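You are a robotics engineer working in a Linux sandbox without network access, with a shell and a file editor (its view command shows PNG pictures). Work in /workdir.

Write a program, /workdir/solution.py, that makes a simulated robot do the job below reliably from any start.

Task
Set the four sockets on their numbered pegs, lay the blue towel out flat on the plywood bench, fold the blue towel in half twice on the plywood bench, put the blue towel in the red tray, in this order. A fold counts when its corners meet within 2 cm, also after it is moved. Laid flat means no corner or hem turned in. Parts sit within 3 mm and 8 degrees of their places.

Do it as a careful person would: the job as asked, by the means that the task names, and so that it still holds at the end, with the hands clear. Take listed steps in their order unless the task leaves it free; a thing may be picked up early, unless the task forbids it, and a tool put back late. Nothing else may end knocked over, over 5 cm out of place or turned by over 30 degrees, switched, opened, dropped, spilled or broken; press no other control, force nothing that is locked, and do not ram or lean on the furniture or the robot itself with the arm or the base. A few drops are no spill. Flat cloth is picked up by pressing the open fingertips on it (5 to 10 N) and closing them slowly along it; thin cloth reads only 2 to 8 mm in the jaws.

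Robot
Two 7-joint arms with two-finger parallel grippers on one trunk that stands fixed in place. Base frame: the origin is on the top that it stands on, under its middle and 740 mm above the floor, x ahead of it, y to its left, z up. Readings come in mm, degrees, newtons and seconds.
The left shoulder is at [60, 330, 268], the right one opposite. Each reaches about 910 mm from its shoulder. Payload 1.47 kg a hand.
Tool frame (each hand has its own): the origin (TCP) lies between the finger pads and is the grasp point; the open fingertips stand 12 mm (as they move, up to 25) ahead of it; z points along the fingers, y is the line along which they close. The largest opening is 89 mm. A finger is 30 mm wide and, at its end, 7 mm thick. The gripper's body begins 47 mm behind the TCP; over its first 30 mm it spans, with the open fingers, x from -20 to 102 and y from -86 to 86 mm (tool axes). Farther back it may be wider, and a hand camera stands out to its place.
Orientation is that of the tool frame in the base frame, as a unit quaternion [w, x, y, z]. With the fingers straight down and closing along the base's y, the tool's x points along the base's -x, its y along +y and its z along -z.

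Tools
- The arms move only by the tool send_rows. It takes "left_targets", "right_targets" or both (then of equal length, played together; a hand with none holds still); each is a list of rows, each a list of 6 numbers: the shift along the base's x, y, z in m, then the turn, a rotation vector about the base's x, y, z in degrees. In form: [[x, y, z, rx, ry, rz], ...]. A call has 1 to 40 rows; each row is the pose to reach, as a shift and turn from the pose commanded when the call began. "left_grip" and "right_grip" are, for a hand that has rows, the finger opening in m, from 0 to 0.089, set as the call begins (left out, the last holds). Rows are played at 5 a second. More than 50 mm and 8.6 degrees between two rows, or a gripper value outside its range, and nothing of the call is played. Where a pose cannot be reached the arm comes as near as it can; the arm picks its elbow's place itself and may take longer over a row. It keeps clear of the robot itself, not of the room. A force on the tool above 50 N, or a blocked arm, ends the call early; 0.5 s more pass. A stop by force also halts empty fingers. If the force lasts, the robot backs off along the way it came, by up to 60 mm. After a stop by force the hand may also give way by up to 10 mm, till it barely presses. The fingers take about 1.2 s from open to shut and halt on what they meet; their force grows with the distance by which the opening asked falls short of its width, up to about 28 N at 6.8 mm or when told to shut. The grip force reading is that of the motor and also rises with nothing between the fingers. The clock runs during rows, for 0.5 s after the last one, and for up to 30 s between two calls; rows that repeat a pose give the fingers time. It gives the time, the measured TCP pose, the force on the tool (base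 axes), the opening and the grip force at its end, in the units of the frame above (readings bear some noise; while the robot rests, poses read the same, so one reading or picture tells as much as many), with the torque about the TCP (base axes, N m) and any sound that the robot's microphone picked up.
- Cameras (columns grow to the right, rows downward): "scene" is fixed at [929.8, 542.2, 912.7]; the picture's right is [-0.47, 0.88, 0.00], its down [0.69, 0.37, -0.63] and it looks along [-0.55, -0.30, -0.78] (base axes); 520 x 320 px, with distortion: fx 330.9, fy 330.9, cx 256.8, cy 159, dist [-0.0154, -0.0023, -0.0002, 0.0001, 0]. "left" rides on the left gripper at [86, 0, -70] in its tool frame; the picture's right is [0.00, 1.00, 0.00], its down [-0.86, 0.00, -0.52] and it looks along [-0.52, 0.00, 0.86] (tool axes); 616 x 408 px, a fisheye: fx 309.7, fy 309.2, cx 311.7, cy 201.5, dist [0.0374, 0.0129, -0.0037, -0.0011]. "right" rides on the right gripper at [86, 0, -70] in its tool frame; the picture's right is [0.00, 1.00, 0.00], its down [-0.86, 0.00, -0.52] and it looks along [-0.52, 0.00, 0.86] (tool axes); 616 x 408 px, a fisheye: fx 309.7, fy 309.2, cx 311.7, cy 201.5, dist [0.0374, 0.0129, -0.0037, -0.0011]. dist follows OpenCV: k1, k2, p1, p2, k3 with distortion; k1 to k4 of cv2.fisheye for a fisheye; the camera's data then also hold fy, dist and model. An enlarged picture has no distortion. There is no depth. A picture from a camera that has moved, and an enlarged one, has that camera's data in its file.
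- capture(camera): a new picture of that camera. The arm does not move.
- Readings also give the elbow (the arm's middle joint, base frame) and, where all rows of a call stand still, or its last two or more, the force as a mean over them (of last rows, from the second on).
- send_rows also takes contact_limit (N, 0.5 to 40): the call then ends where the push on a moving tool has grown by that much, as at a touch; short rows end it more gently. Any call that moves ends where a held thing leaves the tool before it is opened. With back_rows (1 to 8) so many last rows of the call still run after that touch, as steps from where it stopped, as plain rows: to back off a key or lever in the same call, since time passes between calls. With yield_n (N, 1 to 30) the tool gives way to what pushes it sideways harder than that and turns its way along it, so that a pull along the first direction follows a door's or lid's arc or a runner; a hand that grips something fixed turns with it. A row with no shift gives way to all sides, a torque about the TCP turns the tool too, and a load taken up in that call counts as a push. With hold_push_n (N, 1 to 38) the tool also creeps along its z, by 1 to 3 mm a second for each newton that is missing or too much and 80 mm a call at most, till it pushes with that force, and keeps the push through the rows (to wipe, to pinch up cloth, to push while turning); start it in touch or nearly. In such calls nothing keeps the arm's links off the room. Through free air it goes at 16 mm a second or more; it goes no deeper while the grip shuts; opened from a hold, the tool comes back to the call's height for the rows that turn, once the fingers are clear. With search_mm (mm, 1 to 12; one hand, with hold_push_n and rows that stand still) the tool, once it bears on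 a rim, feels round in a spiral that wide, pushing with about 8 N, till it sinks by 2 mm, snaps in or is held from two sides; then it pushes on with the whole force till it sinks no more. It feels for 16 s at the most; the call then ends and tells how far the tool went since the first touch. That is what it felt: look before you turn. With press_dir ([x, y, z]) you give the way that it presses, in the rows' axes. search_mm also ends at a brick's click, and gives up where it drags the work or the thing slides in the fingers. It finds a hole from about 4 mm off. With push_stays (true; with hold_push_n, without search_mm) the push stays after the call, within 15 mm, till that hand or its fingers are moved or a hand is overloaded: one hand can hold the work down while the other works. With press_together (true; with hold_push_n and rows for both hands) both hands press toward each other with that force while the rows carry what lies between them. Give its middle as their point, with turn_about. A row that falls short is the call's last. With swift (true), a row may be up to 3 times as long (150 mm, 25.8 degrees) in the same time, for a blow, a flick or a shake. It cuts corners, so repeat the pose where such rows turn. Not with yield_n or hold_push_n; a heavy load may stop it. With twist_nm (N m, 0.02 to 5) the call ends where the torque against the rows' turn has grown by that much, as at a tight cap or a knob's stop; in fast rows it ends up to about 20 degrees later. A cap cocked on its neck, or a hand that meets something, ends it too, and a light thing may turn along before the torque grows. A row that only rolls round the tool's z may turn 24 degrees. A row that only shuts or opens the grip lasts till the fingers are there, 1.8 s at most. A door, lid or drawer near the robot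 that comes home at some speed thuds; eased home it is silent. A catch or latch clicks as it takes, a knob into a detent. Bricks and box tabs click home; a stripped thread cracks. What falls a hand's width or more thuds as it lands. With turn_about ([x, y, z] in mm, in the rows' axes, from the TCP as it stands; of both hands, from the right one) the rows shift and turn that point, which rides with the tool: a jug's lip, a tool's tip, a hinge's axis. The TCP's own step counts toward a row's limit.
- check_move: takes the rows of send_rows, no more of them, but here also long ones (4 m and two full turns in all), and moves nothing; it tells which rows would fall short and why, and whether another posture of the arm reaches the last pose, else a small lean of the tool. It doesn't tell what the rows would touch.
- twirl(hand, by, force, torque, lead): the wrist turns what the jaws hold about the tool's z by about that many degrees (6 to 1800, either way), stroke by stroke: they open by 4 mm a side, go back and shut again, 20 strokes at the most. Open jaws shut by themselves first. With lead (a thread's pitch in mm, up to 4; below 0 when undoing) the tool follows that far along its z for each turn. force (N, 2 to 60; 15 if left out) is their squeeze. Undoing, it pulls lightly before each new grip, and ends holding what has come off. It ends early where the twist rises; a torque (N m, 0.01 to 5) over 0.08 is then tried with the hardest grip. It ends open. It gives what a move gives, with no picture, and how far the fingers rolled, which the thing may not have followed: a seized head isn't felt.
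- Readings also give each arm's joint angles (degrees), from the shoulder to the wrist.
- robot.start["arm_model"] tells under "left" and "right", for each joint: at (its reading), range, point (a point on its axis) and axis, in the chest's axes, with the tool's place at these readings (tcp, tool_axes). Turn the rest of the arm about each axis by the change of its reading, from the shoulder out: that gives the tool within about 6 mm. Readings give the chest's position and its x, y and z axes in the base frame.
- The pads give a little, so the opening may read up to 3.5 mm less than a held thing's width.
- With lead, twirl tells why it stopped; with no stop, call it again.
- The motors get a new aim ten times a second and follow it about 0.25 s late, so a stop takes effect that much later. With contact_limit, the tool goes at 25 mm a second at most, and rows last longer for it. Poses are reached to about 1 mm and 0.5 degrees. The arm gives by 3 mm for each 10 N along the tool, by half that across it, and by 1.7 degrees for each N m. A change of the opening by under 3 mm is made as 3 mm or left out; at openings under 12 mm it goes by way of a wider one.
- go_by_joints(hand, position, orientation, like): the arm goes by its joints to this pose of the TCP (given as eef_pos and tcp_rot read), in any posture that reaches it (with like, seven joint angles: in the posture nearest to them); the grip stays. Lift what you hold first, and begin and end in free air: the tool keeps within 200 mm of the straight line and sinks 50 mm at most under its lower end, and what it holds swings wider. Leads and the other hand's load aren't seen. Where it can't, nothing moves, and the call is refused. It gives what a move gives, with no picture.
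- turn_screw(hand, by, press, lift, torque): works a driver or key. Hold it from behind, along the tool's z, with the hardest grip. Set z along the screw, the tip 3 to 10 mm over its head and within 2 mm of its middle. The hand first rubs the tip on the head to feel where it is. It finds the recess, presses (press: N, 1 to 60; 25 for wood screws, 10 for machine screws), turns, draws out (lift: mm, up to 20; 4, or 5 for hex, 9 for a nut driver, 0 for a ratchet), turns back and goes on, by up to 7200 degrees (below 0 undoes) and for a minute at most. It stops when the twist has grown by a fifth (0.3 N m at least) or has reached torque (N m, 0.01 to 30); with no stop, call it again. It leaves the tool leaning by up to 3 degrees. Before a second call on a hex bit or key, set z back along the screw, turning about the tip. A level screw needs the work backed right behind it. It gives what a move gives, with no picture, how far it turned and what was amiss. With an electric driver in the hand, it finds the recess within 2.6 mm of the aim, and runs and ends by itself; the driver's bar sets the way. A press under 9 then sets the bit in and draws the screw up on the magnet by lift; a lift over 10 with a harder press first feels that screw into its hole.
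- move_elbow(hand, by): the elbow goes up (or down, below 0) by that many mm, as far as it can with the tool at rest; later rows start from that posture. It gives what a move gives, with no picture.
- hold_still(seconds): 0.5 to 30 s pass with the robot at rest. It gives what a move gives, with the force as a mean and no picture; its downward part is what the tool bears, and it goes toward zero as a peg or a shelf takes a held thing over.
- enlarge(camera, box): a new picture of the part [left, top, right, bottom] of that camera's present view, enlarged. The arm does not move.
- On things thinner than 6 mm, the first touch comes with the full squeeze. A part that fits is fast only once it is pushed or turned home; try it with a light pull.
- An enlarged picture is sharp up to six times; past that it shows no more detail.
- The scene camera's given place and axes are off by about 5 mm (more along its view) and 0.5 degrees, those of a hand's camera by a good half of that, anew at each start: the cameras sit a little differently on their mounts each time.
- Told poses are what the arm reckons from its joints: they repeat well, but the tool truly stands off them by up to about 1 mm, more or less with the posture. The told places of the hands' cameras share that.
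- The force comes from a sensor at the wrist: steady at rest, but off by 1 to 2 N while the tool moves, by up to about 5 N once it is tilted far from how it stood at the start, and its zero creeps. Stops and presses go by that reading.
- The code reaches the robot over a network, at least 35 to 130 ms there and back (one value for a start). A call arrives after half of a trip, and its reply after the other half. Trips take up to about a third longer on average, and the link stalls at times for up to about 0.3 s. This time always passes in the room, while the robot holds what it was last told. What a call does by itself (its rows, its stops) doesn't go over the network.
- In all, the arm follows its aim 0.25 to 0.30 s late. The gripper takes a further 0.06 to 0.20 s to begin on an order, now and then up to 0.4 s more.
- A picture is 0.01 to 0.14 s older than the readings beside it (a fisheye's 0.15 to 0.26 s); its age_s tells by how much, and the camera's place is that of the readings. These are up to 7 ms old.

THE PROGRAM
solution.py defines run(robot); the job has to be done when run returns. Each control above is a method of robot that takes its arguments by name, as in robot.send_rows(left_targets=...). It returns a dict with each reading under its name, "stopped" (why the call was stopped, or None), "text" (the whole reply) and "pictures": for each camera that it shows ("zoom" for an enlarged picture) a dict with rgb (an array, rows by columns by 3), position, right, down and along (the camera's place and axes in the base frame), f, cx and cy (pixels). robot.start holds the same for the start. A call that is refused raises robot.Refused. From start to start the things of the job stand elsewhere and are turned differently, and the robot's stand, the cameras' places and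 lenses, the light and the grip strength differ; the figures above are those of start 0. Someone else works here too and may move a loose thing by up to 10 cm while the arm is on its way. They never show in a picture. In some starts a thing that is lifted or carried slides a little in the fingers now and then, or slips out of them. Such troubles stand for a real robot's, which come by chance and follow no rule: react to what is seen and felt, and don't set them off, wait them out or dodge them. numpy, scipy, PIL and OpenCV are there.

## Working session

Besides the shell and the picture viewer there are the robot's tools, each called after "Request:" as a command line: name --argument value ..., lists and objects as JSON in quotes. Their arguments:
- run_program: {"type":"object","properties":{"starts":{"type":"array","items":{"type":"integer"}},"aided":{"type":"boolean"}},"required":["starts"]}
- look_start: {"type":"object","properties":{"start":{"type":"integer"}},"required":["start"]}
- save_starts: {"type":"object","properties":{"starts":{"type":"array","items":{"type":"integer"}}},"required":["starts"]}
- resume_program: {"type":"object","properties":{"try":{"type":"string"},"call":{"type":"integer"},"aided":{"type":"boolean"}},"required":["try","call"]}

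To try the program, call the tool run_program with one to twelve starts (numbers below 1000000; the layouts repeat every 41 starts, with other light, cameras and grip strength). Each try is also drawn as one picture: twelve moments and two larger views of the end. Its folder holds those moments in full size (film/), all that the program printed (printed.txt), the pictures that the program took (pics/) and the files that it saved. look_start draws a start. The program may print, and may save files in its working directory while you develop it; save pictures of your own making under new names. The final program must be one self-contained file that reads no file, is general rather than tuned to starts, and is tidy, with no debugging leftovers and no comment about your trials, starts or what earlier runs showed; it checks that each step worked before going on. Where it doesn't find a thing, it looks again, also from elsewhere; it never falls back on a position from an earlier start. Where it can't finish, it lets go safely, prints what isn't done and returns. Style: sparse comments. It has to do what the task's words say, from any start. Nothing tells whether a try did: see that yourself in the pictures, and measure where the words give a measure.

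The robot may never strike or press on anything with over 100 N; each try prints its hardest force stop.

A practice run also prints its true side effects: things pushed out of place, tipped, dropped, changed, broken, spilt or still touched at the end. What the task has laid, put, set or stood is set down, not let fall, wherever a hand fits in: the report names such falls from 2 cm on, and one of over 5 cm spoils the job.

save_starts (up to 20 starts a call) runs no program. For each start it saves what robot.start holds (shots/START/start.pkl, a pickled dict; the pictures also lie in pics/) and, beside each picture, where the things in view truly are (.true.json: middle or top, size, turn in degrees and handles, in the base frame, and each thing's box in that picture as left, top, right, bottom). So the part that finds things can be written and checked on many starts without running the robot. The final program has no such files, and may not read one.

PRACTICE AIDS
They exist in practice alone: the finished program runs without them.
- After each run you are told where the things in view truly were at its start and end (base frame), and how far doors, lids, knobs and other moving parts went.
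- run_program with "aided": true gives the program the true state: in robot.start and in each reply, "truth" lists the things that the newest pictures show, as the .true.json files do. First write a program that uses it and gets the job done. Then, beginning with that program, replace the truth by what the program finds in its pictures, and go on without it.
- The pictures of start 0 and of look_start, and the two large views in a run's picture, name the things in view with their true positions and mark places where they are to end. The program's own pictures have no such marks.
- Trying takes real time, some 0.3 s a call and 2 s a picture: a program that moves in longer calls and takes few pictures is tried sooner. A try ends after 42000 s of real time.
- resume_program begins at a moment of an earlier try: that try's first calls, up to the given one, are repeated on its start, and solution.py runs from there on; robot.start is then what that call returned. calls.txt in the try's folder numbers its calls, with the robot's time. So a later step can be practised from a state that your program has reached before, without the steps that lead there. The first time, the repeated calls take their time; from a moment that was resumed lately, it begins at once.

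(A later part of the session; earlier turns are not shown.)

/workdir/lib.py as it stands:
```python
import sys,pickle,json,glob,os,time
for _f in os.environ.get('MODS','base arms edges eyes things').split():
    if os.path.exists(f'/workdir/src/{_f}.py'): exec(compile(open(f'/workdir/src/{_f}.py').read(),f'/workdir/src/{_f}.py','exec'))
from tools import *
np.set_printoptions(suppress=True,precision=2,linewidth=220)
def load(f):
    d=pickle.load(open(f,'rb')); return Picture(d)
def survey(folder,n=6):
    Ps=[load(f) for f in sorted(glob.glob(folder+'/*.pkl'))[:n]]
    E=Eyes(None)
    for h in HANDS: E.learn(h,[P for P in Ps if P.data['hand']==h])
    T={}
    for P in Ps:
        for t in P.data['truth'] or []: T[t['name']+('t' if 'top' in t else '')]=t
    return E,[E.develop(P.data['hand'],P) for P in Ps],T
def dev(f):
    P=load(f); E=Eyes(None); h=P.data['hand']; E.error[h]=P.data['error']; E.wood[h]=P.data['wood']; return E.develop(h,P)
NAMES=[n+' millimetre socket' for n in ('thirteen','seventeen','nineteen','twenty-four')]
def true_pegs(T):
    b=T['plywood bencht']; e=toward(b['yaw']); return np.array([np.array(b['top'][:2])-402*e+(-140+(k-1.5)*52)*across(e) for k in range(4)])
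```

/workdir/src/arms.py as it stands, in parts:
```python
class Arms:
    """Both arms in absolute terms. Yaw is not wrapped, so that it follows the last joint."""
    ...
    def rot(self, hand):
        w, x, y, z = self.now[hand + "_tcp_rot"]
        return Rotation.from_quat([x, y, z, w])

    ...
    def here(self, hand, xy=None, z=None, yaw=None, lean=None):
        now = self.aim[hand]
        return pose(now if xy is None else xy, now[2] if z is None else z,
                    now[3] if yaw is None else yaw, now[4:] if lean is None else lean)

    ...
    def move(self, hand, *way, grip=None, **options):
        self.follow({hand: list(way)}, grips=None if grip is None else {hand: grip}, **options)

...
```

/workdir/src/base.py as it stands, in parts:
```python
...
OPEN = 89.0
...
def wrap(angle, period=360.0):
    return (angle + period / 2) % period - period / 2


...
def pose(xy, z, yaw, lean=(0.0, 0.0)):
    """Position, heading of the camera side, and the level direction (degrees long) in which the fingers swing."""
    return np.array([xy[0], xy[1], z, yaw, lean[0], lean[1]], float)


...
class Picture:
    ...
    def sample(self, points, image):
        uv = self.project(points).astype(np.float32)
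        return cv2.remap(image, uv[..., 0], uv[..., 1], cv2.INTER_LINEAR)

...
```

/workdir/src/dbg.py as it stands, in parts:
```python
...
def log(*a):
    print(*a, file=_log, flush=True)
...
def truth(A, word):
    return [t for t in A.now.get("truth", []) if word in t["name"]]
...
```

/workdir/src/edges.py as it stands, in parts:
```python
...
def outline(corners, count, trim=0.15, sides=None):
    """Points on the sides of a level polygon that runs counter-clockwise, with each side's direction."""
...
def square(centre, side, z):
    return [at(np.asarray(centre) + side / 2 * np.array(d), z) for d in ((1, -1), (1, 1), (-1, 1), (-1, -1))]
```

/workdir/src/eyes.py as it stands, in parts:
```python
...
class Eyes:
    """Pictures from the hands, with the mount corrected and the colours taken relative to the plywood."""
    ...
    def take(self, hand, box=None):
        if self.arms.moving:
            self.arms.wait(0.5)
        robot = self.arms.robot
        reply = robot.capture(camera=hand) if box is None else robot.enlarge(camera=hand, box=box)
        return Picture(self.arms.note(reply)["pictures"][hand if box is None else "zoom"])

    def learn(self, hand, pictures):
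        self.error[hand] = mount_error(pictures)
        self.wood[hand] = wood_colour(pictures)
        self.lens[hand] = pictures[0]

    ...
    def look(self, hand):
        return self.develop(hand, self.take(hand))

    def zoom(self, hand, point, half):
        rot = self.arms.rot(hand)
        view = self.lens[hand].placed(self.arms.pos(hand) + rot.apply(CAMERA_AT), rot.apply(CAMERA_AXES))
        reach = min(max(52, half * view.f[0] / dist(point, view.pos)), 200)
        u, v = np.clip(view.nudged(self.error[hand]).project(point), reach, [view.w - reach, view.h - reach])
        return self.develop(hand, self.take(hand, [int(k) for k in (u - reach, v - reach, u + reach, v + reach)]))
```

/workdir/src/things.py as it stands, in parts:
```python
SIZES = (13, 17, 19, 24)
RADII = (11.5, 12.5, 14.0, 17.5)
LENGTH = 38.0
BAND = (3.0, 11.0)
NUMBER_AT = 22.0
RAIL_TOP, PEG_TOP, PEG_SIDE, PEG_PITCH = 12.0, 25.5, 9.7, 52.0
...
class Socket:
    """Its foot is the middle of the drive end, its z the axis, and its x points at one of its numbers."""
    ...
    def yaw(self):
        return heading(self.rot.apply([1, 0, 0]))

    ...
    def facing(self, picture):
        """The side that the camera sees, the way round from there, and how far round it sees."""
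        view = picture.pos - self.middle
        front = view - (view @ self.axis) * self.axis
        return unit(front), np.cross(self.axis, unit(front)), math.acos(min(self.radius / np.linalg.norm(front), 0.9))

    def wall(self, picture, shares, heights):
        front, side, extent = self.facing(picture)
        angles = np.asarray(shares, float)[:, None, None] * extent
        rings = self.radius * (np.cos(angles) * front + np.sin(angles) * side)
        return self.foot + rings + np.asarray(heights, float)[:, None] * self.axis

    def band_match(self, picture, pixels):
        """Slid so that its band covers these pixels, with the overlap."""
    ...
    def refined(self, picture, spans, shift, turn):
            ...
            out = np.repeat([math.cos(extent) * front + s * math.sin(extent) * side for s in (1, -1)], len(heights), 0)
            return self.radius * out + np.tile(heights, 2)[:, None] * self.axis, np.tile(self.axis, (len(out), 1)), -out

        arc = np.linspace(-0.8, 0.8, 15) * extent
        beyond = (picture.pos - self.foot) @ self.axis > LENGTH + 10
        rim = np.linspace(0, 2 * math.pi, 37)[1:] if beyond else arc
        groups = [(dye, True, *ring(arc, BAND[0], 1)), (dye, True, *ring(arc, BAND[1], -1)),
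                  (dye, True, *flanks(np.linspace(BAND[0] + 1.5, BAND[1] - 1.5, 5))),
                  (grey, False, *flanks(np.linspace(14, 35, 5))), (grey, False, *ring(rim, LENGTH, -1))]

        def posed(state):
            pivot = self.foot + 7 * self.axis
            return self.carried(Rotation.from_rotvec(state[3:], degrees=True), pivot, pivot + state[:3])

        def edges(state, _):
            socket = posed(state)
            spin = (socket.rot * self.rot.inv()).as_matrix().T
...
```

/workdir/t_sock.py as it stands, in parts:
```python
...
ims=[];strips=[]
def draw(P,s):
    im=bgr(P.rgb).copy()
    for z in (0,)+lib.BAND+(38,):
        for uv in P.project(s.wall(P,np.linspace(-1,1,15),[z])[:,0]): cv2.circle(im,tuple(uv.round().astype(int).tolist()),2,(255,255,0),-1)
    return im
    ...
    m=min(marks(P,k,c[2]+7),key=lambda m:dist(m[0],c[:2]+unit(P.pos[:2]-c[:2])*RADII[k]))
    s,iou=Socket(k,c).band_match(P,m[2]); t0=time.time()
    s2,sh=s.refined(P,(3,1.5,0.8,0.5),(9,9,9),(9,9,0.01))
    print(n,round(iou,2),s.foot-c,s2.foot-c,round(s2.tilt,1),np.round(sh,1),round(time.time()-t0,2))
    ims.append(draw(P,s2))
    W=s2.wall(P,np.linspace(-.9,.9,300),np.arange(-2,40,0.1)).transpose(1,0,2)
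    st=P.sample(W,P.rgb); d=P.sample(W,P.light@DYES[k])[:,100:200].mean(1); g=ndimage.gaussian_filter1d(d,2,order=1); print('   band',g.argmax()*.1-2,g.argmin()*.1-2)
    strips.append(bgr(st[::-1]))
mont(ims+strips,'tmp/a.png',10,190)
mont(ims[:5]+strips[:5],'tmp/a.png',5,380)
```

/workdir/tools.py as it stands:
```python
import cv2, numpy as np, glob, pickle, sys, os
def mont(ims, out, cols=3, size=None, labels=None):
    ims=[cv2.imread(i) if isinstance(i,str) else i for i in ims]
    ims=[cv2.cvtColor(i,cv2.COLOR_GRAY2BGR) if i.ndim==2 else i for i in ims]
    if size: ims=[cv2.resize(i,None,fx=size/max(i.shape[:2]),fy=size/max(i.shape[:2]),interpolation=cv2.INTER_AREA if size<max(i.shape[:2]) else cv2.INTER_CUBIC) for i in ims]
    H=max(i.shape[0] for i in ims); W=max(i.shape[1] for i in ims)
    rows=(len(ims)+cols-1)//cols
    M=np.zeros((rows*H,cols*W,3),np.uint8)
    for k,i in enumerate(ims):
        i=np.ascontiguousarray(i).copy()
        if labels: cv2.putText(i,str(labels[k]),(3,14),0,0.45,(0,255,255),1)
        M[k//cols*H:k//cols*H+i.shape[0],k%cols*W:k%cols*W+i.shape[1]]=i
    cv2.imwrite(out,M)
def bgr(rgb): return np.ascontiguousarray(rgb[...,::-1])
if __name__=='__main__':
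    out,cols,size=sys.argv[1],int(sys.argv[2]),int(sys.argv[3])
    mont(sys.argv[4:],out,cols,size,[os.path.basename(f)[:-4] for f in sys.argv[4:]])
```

View /workdir/tmp/a.png

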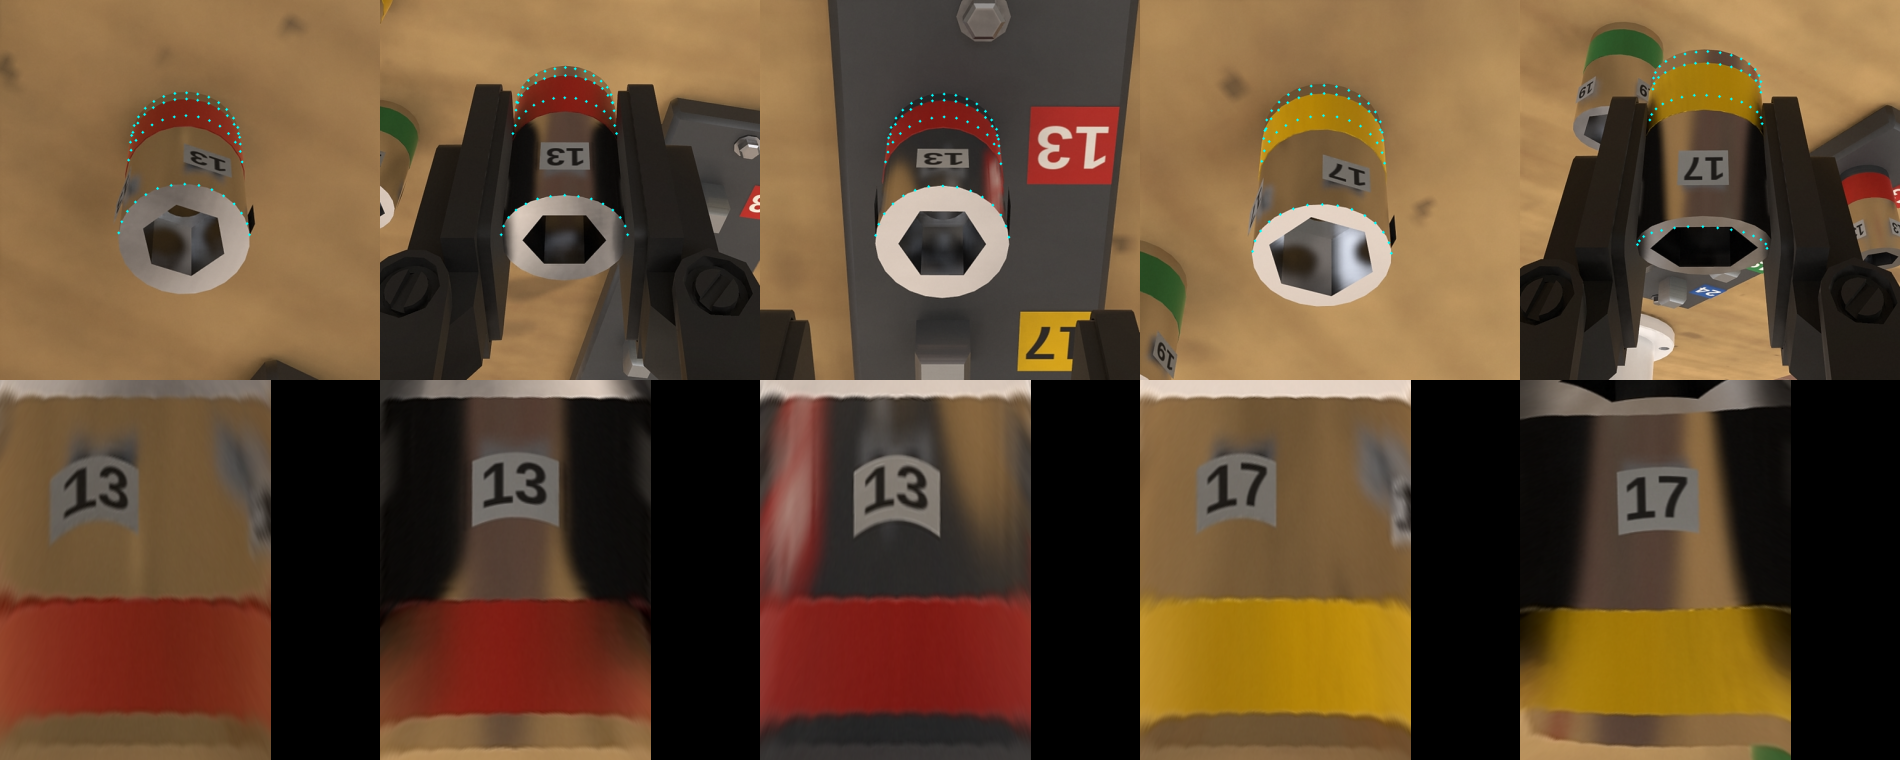

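```bash
cd /workdir; python3 - <<'E'
s=open('src/things.py').read()
s=s.replace("BAND = (3.0, 11.0)\nNUMBER_AT = 22.0","BAND = (3.2, 15.8)\nNUMBER_AT, NUMBER_SIZE = 28.5, (10.0, 7.0)")
s=s.replace("np.linspace(14, 35, 5)","np.linspace(18, 36, 5)").replace("pivot = self.foot + 7 * self.axis","pivot = self.foot + 10 * self.axis")
s+='''
    def spun(self, picture):
        """Turned about its axis to match the number on its side and the hexagon, with the number's contrast."""
        grey = cv2.GaussianBlur(np.log(picture.rgb.astype(np.float32) + 20), (0, 0), 0.8)
        front, side, _ = self.facing(picture)
        angles = np.radians(np.arange(-55, 55.1, 0.5))[:, None, None]

        def radial(turn=0.0):
            return np.cos(angles + turn) * front + np.sin(angles + turn) * side

        def on_number(spots):
            spots = np.asarray(spots, float)[..., None]
            return picture.sample(self.foot + (self.radius + 0.3) * radial() + spots[:, 0] * radial(math.pi / 2)
                                  + (NUMBER_AT + spots[:, 1]) * self.axis, grey)

        frame, _, inward = outline(square((0, 0), 1, 0), 8, 0.1)
        frame, inward = frame[:, :2] * NUMBER_SIZE, inward[:, :2]
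        margin = on_number(frame + 0.4 * inward)
        digits = on_number(list(itertools.product(np.linspace(-3.6, 3.6, 25), np.linspace(-2.2, 2.2, 9))))
        border = np.minimum(np.abs(margin - on_number(frame - 0.4 * inward)).max(2), 0.25).mean(1)
        number = digits[..., 1].std(1) - 2 * margin[..., 1].std(1) + 2 * border

        hexagon = 0
        if (picture.pos - self.foot) @ self.axis > LENGTH + 10:
            flats = []
            for turn in np.radians(np.arange(0, 360, 30)):
                line = self.foot + LENGTH * self.axis + radial(turn + math.pi / 2) * (
                    SIZES[self.k] * np.r_[-0.26:-0.14:4j, 0.14:0.26:4j])[:, None]
                inner, outer = (picture.sample(line + radial(turn) * (SIZES[self.k] / 2 + HEX_PLAY + d), grey)
                                for d in (-0.25, 0.25))
                flats.append(np.minimum(np.abs(outer - inner).max(2), 0.3).mean(1))
            hexagon = np.maximum(np.mean(flats[::2], 0), np.mean(flats[1::2], 0))
        best = int(np.argmax(ndimage.gaussian_filter1d(number + hexagon, 2)))
        x = radial()[best, 0]
        self.curves = number, hexagon
        return Socket(self.k, self.foot, Rotation.from_matrix(np.c_[x, np.cross(self.axis, x), self.axis])), number[best]
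'''
s=s.replace("LENGTH = 38.0","LENGTH, HEX_PLAY = 38.0, 0.15")
open('src/things.py','w').write(s)
s=open('t_sock.py').read()
s=s.replace("    ims.append(draw(P,s2))","""    s3,con=s2.spun(P); print('   spin',round(wrap(s3.yaw()-t['yaw'],90),1),round(con,2))
    im=draw(P,s2)
    for cv_,col in zip(s2.curves,((0,0,255),(0,255,0))): cv2.polylines(im,[np.c_[np.arange(221)*2.7,500-cv_*400].astype(np.int32)],False,col,2)
    ims.append(im)""").replace("s,iou=Socket(k,c).band_match(P,m[2])","s,iou=Socket(k,c).band_match(P,m[2]) if n[:3]!='set' else (Socket(k,c),0)")
s=s.replace("W=s2.wall(P,np.linspace(-.9,.9,300),np.arange(-2,40,0.1)).transpose(1,0,2)","W=s2.wall(P,np.linspace(-.9,.9,300),np.arange(-2,20,0.1)).transpose(1,0,2)")
s=s.replace("    strips.append(bgr(st[::-1]))","""    x,y=s3.rot.apply([[1,0,0],[0,1,0]]); a=np.arange(-160,160)/20
    L=P.sample(s3.foot+(s3.radius+.3)*x+a[None,:,None]*y+(28.5-a[40:-40,None,None])*s3.axis,P.rgb); cv2.rectangle(L,(60,50),(260,190),(255,0,0))
    strips.append(bgr(L))
    a=np.arange(-160,160)/10; L=P.sample(s3.foot+38*s3.axis+a[None,:,None]*y+a[:,None,None]*x,P.rgb); cv2.circle(L,(160,160),int(SIZES[k]*5),(255,0,0)); strips.append(bgr(L))""")
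s=s.replace("mont(ims[:5]+strips[:5],'tmp/a.png',5,380)","mont(ims+strips[:10],'tmp/a.png',5,330)")
open('t_sock.py','w').write(s)
E
python3 t_sock.py
```

```text
{'right': array([ 1.91,  0.55, -1.2 , -0.01])} {'right': array([140., 107.,  68.])}
hover0 0.96 [-0.16 -0.22  0.  ] [-0.7  -0.51 -1.23] 0.3 [1.  1.  1.  0.9 0.9] 0.03
   spin -0.6 0.67
   band 3.3000000000000007 15.900000000000002
held0 0.81 [-0.16 -0.08  0.  ] [-1.3  -0.43 -0.65] 0.7 [1.  1.  0.7 0.5 0.8] 0.03
   spin -0.2 0.5
   band 3.3000000000000007 15.8
set0 0 [0. 0. 0.] [-0.24 -0.24 -0.94] 0.3 [1.  1.  1.  0.5 1. ] 0.03
   spin 0.4 0.14
   band 3.3000000000000007 15.900000000000002
hover1 0.96 [-0.16  0.14  0.  ] [-0.35 -0.39 -0.81] 0.2 [1.  1.  1.  0.7 1. ] 0.03
   spin -1.4 0.71
   band 3.4000000000000004 15.8
held1 0.94 [-0.14 -0.48  0.  ] [-2.12 -1.61 -2.46] 2.4 [1.  1.  0.5 0.7 0.7] 0.04
   spin 1.1 0.83
   band 3.5 15.7
set1 0 [0. 0. 0.] [-0.42  0.24 -0.35] 0.5 [1.  1.  1.  0.7 1. ] 0.03
   spin 0.9 0.53
   band 3.5 15.7
hover2 0.91 [-0.32  0.16  0.  ] [-1.28 -0.01 -1.93] 0.2 [1.  1.  1.  0.8 1. ] 0.03
   spin -0.6 0.66
   band 3.3000000000000007 15.900000000000002
hover3 0.9 [-0.24 -0.28 -0.  ] [-0.91 -1.31 -1.32] 0.3 [1.  1.  1.  0.8 0.9] 0.03
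   spin -0.4 0.72
   band 3.3000000000000007 15.8
held3 0.92 [ 0.11 -0.82  0.  ] [-1.74 -1.68 -1.1 ] 0.2 [1.  1.  1.  1.  0.8] 0.04
   spin -0.0 0.67
   band 3.4000000000000004 15.7
set3 0 [0. 0. 0.] [-1.86 -0.55 -1.06] 0.2 [1.  1.  1.  0.7 0.9] 0.03
   spin 1.0 0.46
   band 3.3000000000000007 15.8
```

View /workdir/tmp/a.png

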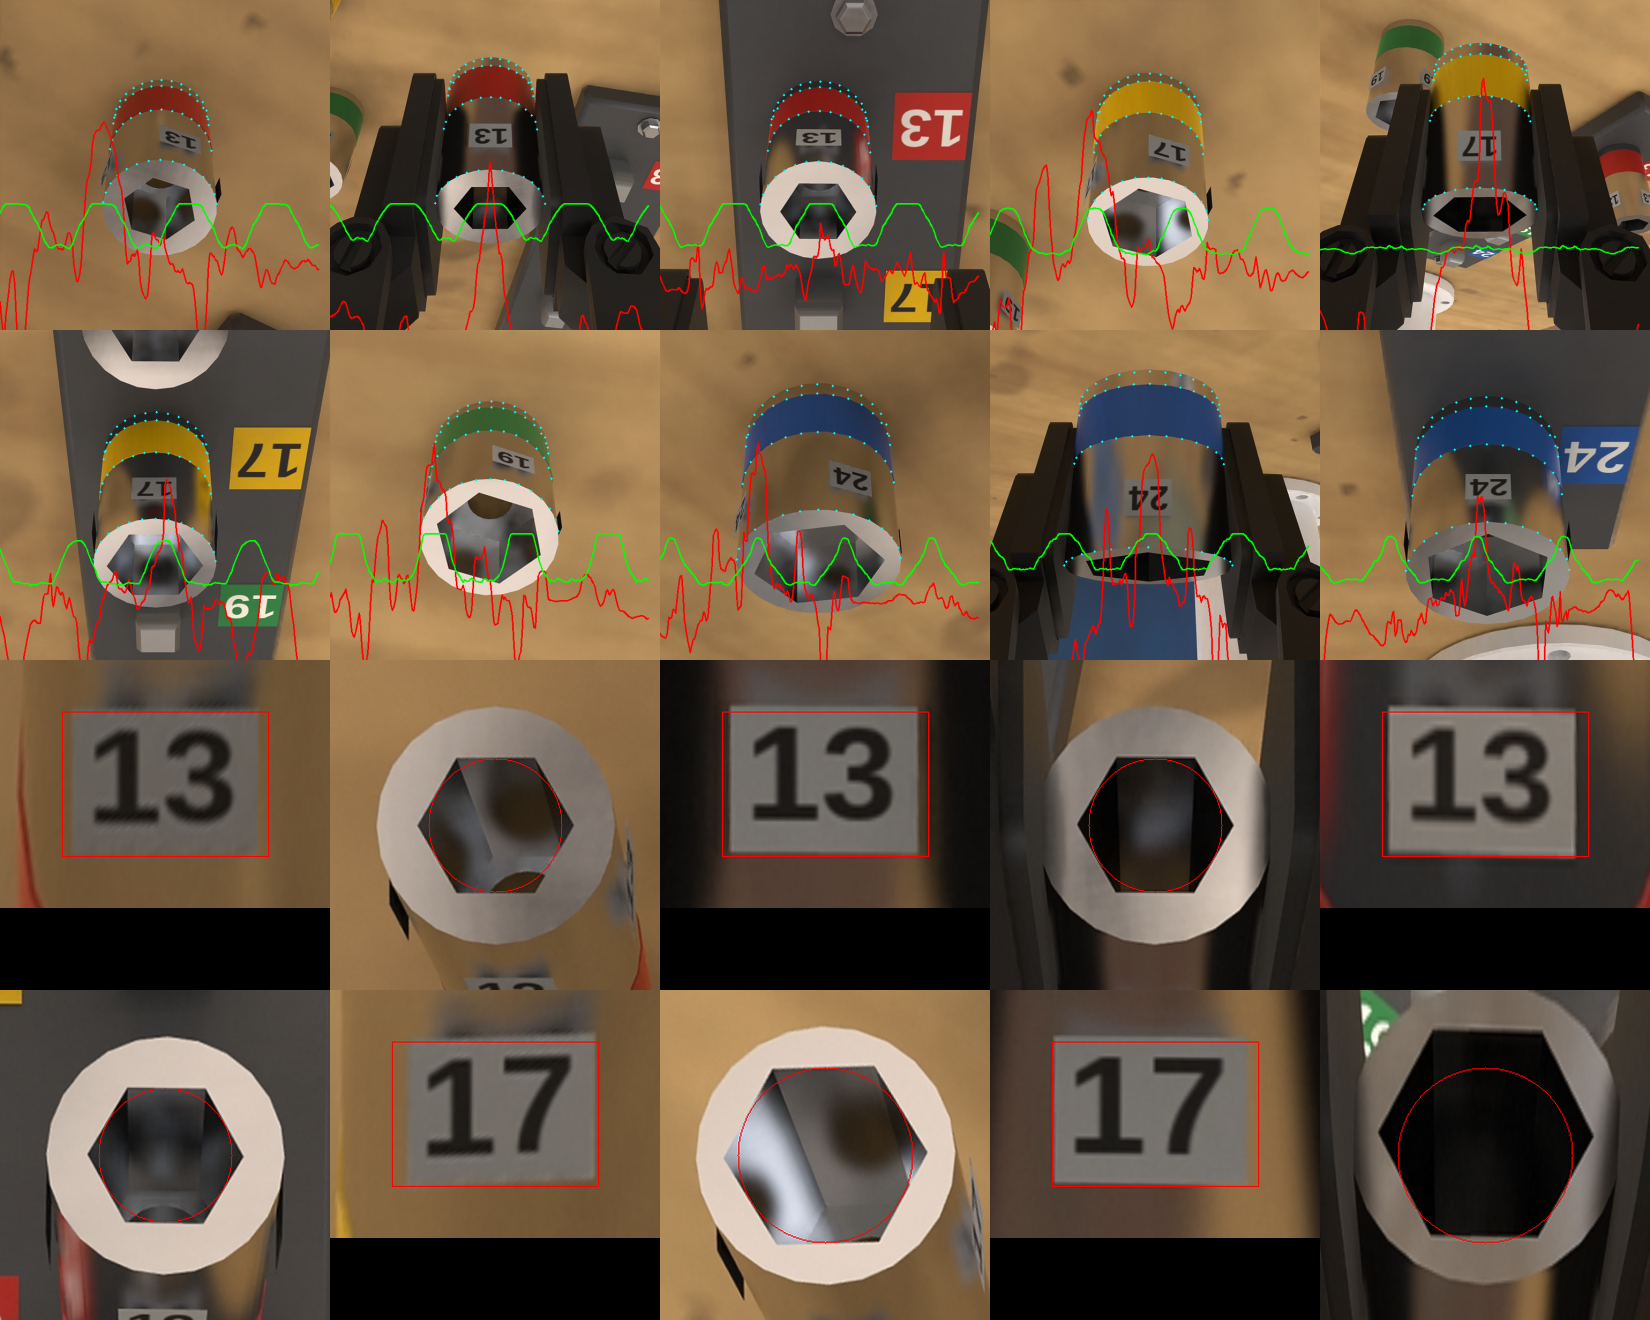

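```bash
cd /workdir; sed -i 's/28.5, (10.0, 7.0)/28.6, (9.1, 7.1)/; s/np.linspace(-3.6, 3.6, 25)/np.linspace(-3.4, 3.4, 25)/' src/things.py
cat > exp/e10.py <<'E'
def run(robot):
    A = Arms(robot); E = Eyes(A); h = "right"
    A.move(h, A.here(h, z=200), pose((380, -200), 260, 0), grip=OPEN)
    E.learn(h, [E.take(h)])
    P = E.look(h)
    t = truth(A, "thirteen")[0]; log(t); c = np.array(t["centre"])
    for yaw in (-70, -20, 30, 80):
        A.move(h, pose(c, 110, yaw))
        E.zoom(h, c, 45); log(truth(A, "thirteen"))
E
./mk.sh src/base.py src/arms.py src/edges.py src/eyes.py src/dbg.py exp/e10.py
```

```text
(no output)
```

Request:
resume_program --try "runs/014_start13" --call 10 --aided true

```text
start 13: the program ran to its end; ended at 32 s after 16 calls; force stops 0; side effects: none; picture: runs/016_start13/film.png
truly, at the start (base frame, mm): thirteen millimetre socket middle [444.0, -233.0, 19.0], turned 101.0 degrees; seventeen millimetre socket middle [431.0, -165.0, 19.0], turned -53.0 degrees; nineteen millimetre socket middle [367.0, -175.0, 19.0], turned -102.0 degrees; twenty-four millimetre socket middle [262.0, -132.0, 19.0], turned -151.0 degrees; blue towel middle [294.0, 134.0, 15.0], its own corners [[261.0, 77.0, 2.0], [385.0, 172.0, 1.0], [333.0, 204.0, 15.0], [176.0, 36.0, 1.0]], 25% lying open; plywood bench top [150.0, 100.0, 0.0], turned 90.0 degrees; red tray top [254.0, 539.0, 4.0], turned 78.0 degrees; red tray middle [254.0, 539.0, 15.0], turned 78.0 degrees
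truly, at the end (base frame, mm): thirteen millimetre socket middle [307.0, -260.0, 12.0], turned 57.0 degrees; seventeen millimetre socket middle [431.0, -165.0, 19.0], turned -53.0 degrees; nineteen millimetre socket middle [367.0, -175.0, 19.0], turned -102.0 degrees; twenty-four millimetre socket middle [262.0, -132.0, 19.0], turned -151.0 degrees; blue towel middle [294.0, 134.0, 15.0], its own corners [[261.0, 77.0, 2.0], [385.0, 172.0, 1.0], [333.0, 204.0, 15.0], [176.0, 36.0, 1.0]], 25% lying open; plywood bench top [150.0, 100.0, 0.0], turned 90.0 degrees; red tray top [254.0, 539.0, 4.0], turned 78.0 degrees; red tray middle [254.0, 539.0, 15.0], turned 78.0 degrees
```

```bash
cd /workdir; cat runs/016_start13/log.txt; python3 - <<'E'
from lib import *
mont([bgr(load(f).rgb) for f in sorted(glob.glob('runs/016_start13/*.pkl'))[1:]],'tmp/a.png',5,380)
E
```

```text
{'name': 'thirteen millimetre socket', 'centre': [307.0, -260.0, 12.0], 'size': [23.0, 23.0, 38.0], 'yaw': 57.0, 'tilt': 90, 'foot_top_z': [-5.0, 28.0]}
[{'name': 'thirteen millimetre socket', 'centre': [307.0, -260.0, 12.0], 'size': [23.0, 23.0, 38.0], 'yaw': 57.0, 'tilt': 90, 'foot_top_z': [-5.0, 28.0]}]
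[{'name': 'thirteen millimetre socket', 'centre': [307.0, -260.0, 12.0], 'size': [23.0, 23.0, 38.0], 'yaw': 57.0, 'tilt': 90, 'foot_top_z': [-5.0, 28.0]}]
[{'name': 'thirteen millimetre socket', 'centre': [307.0, -260.0, 12.0], 'size': [23.0, 23.0, 38.0], 'yaw': 57.0, 'tilt': 90, 'foot_top_z': [-5.0, 28.0]}]
[{'name': 'thirteen millimetre socket', 'centre': [307.0, -260.0, 12.0], 'size': [23.0, 23.0, 38.0], 'yaw': 57.0, 'tilt': 90, 'foot_top_z': [-5.0, 28.0]}]
```

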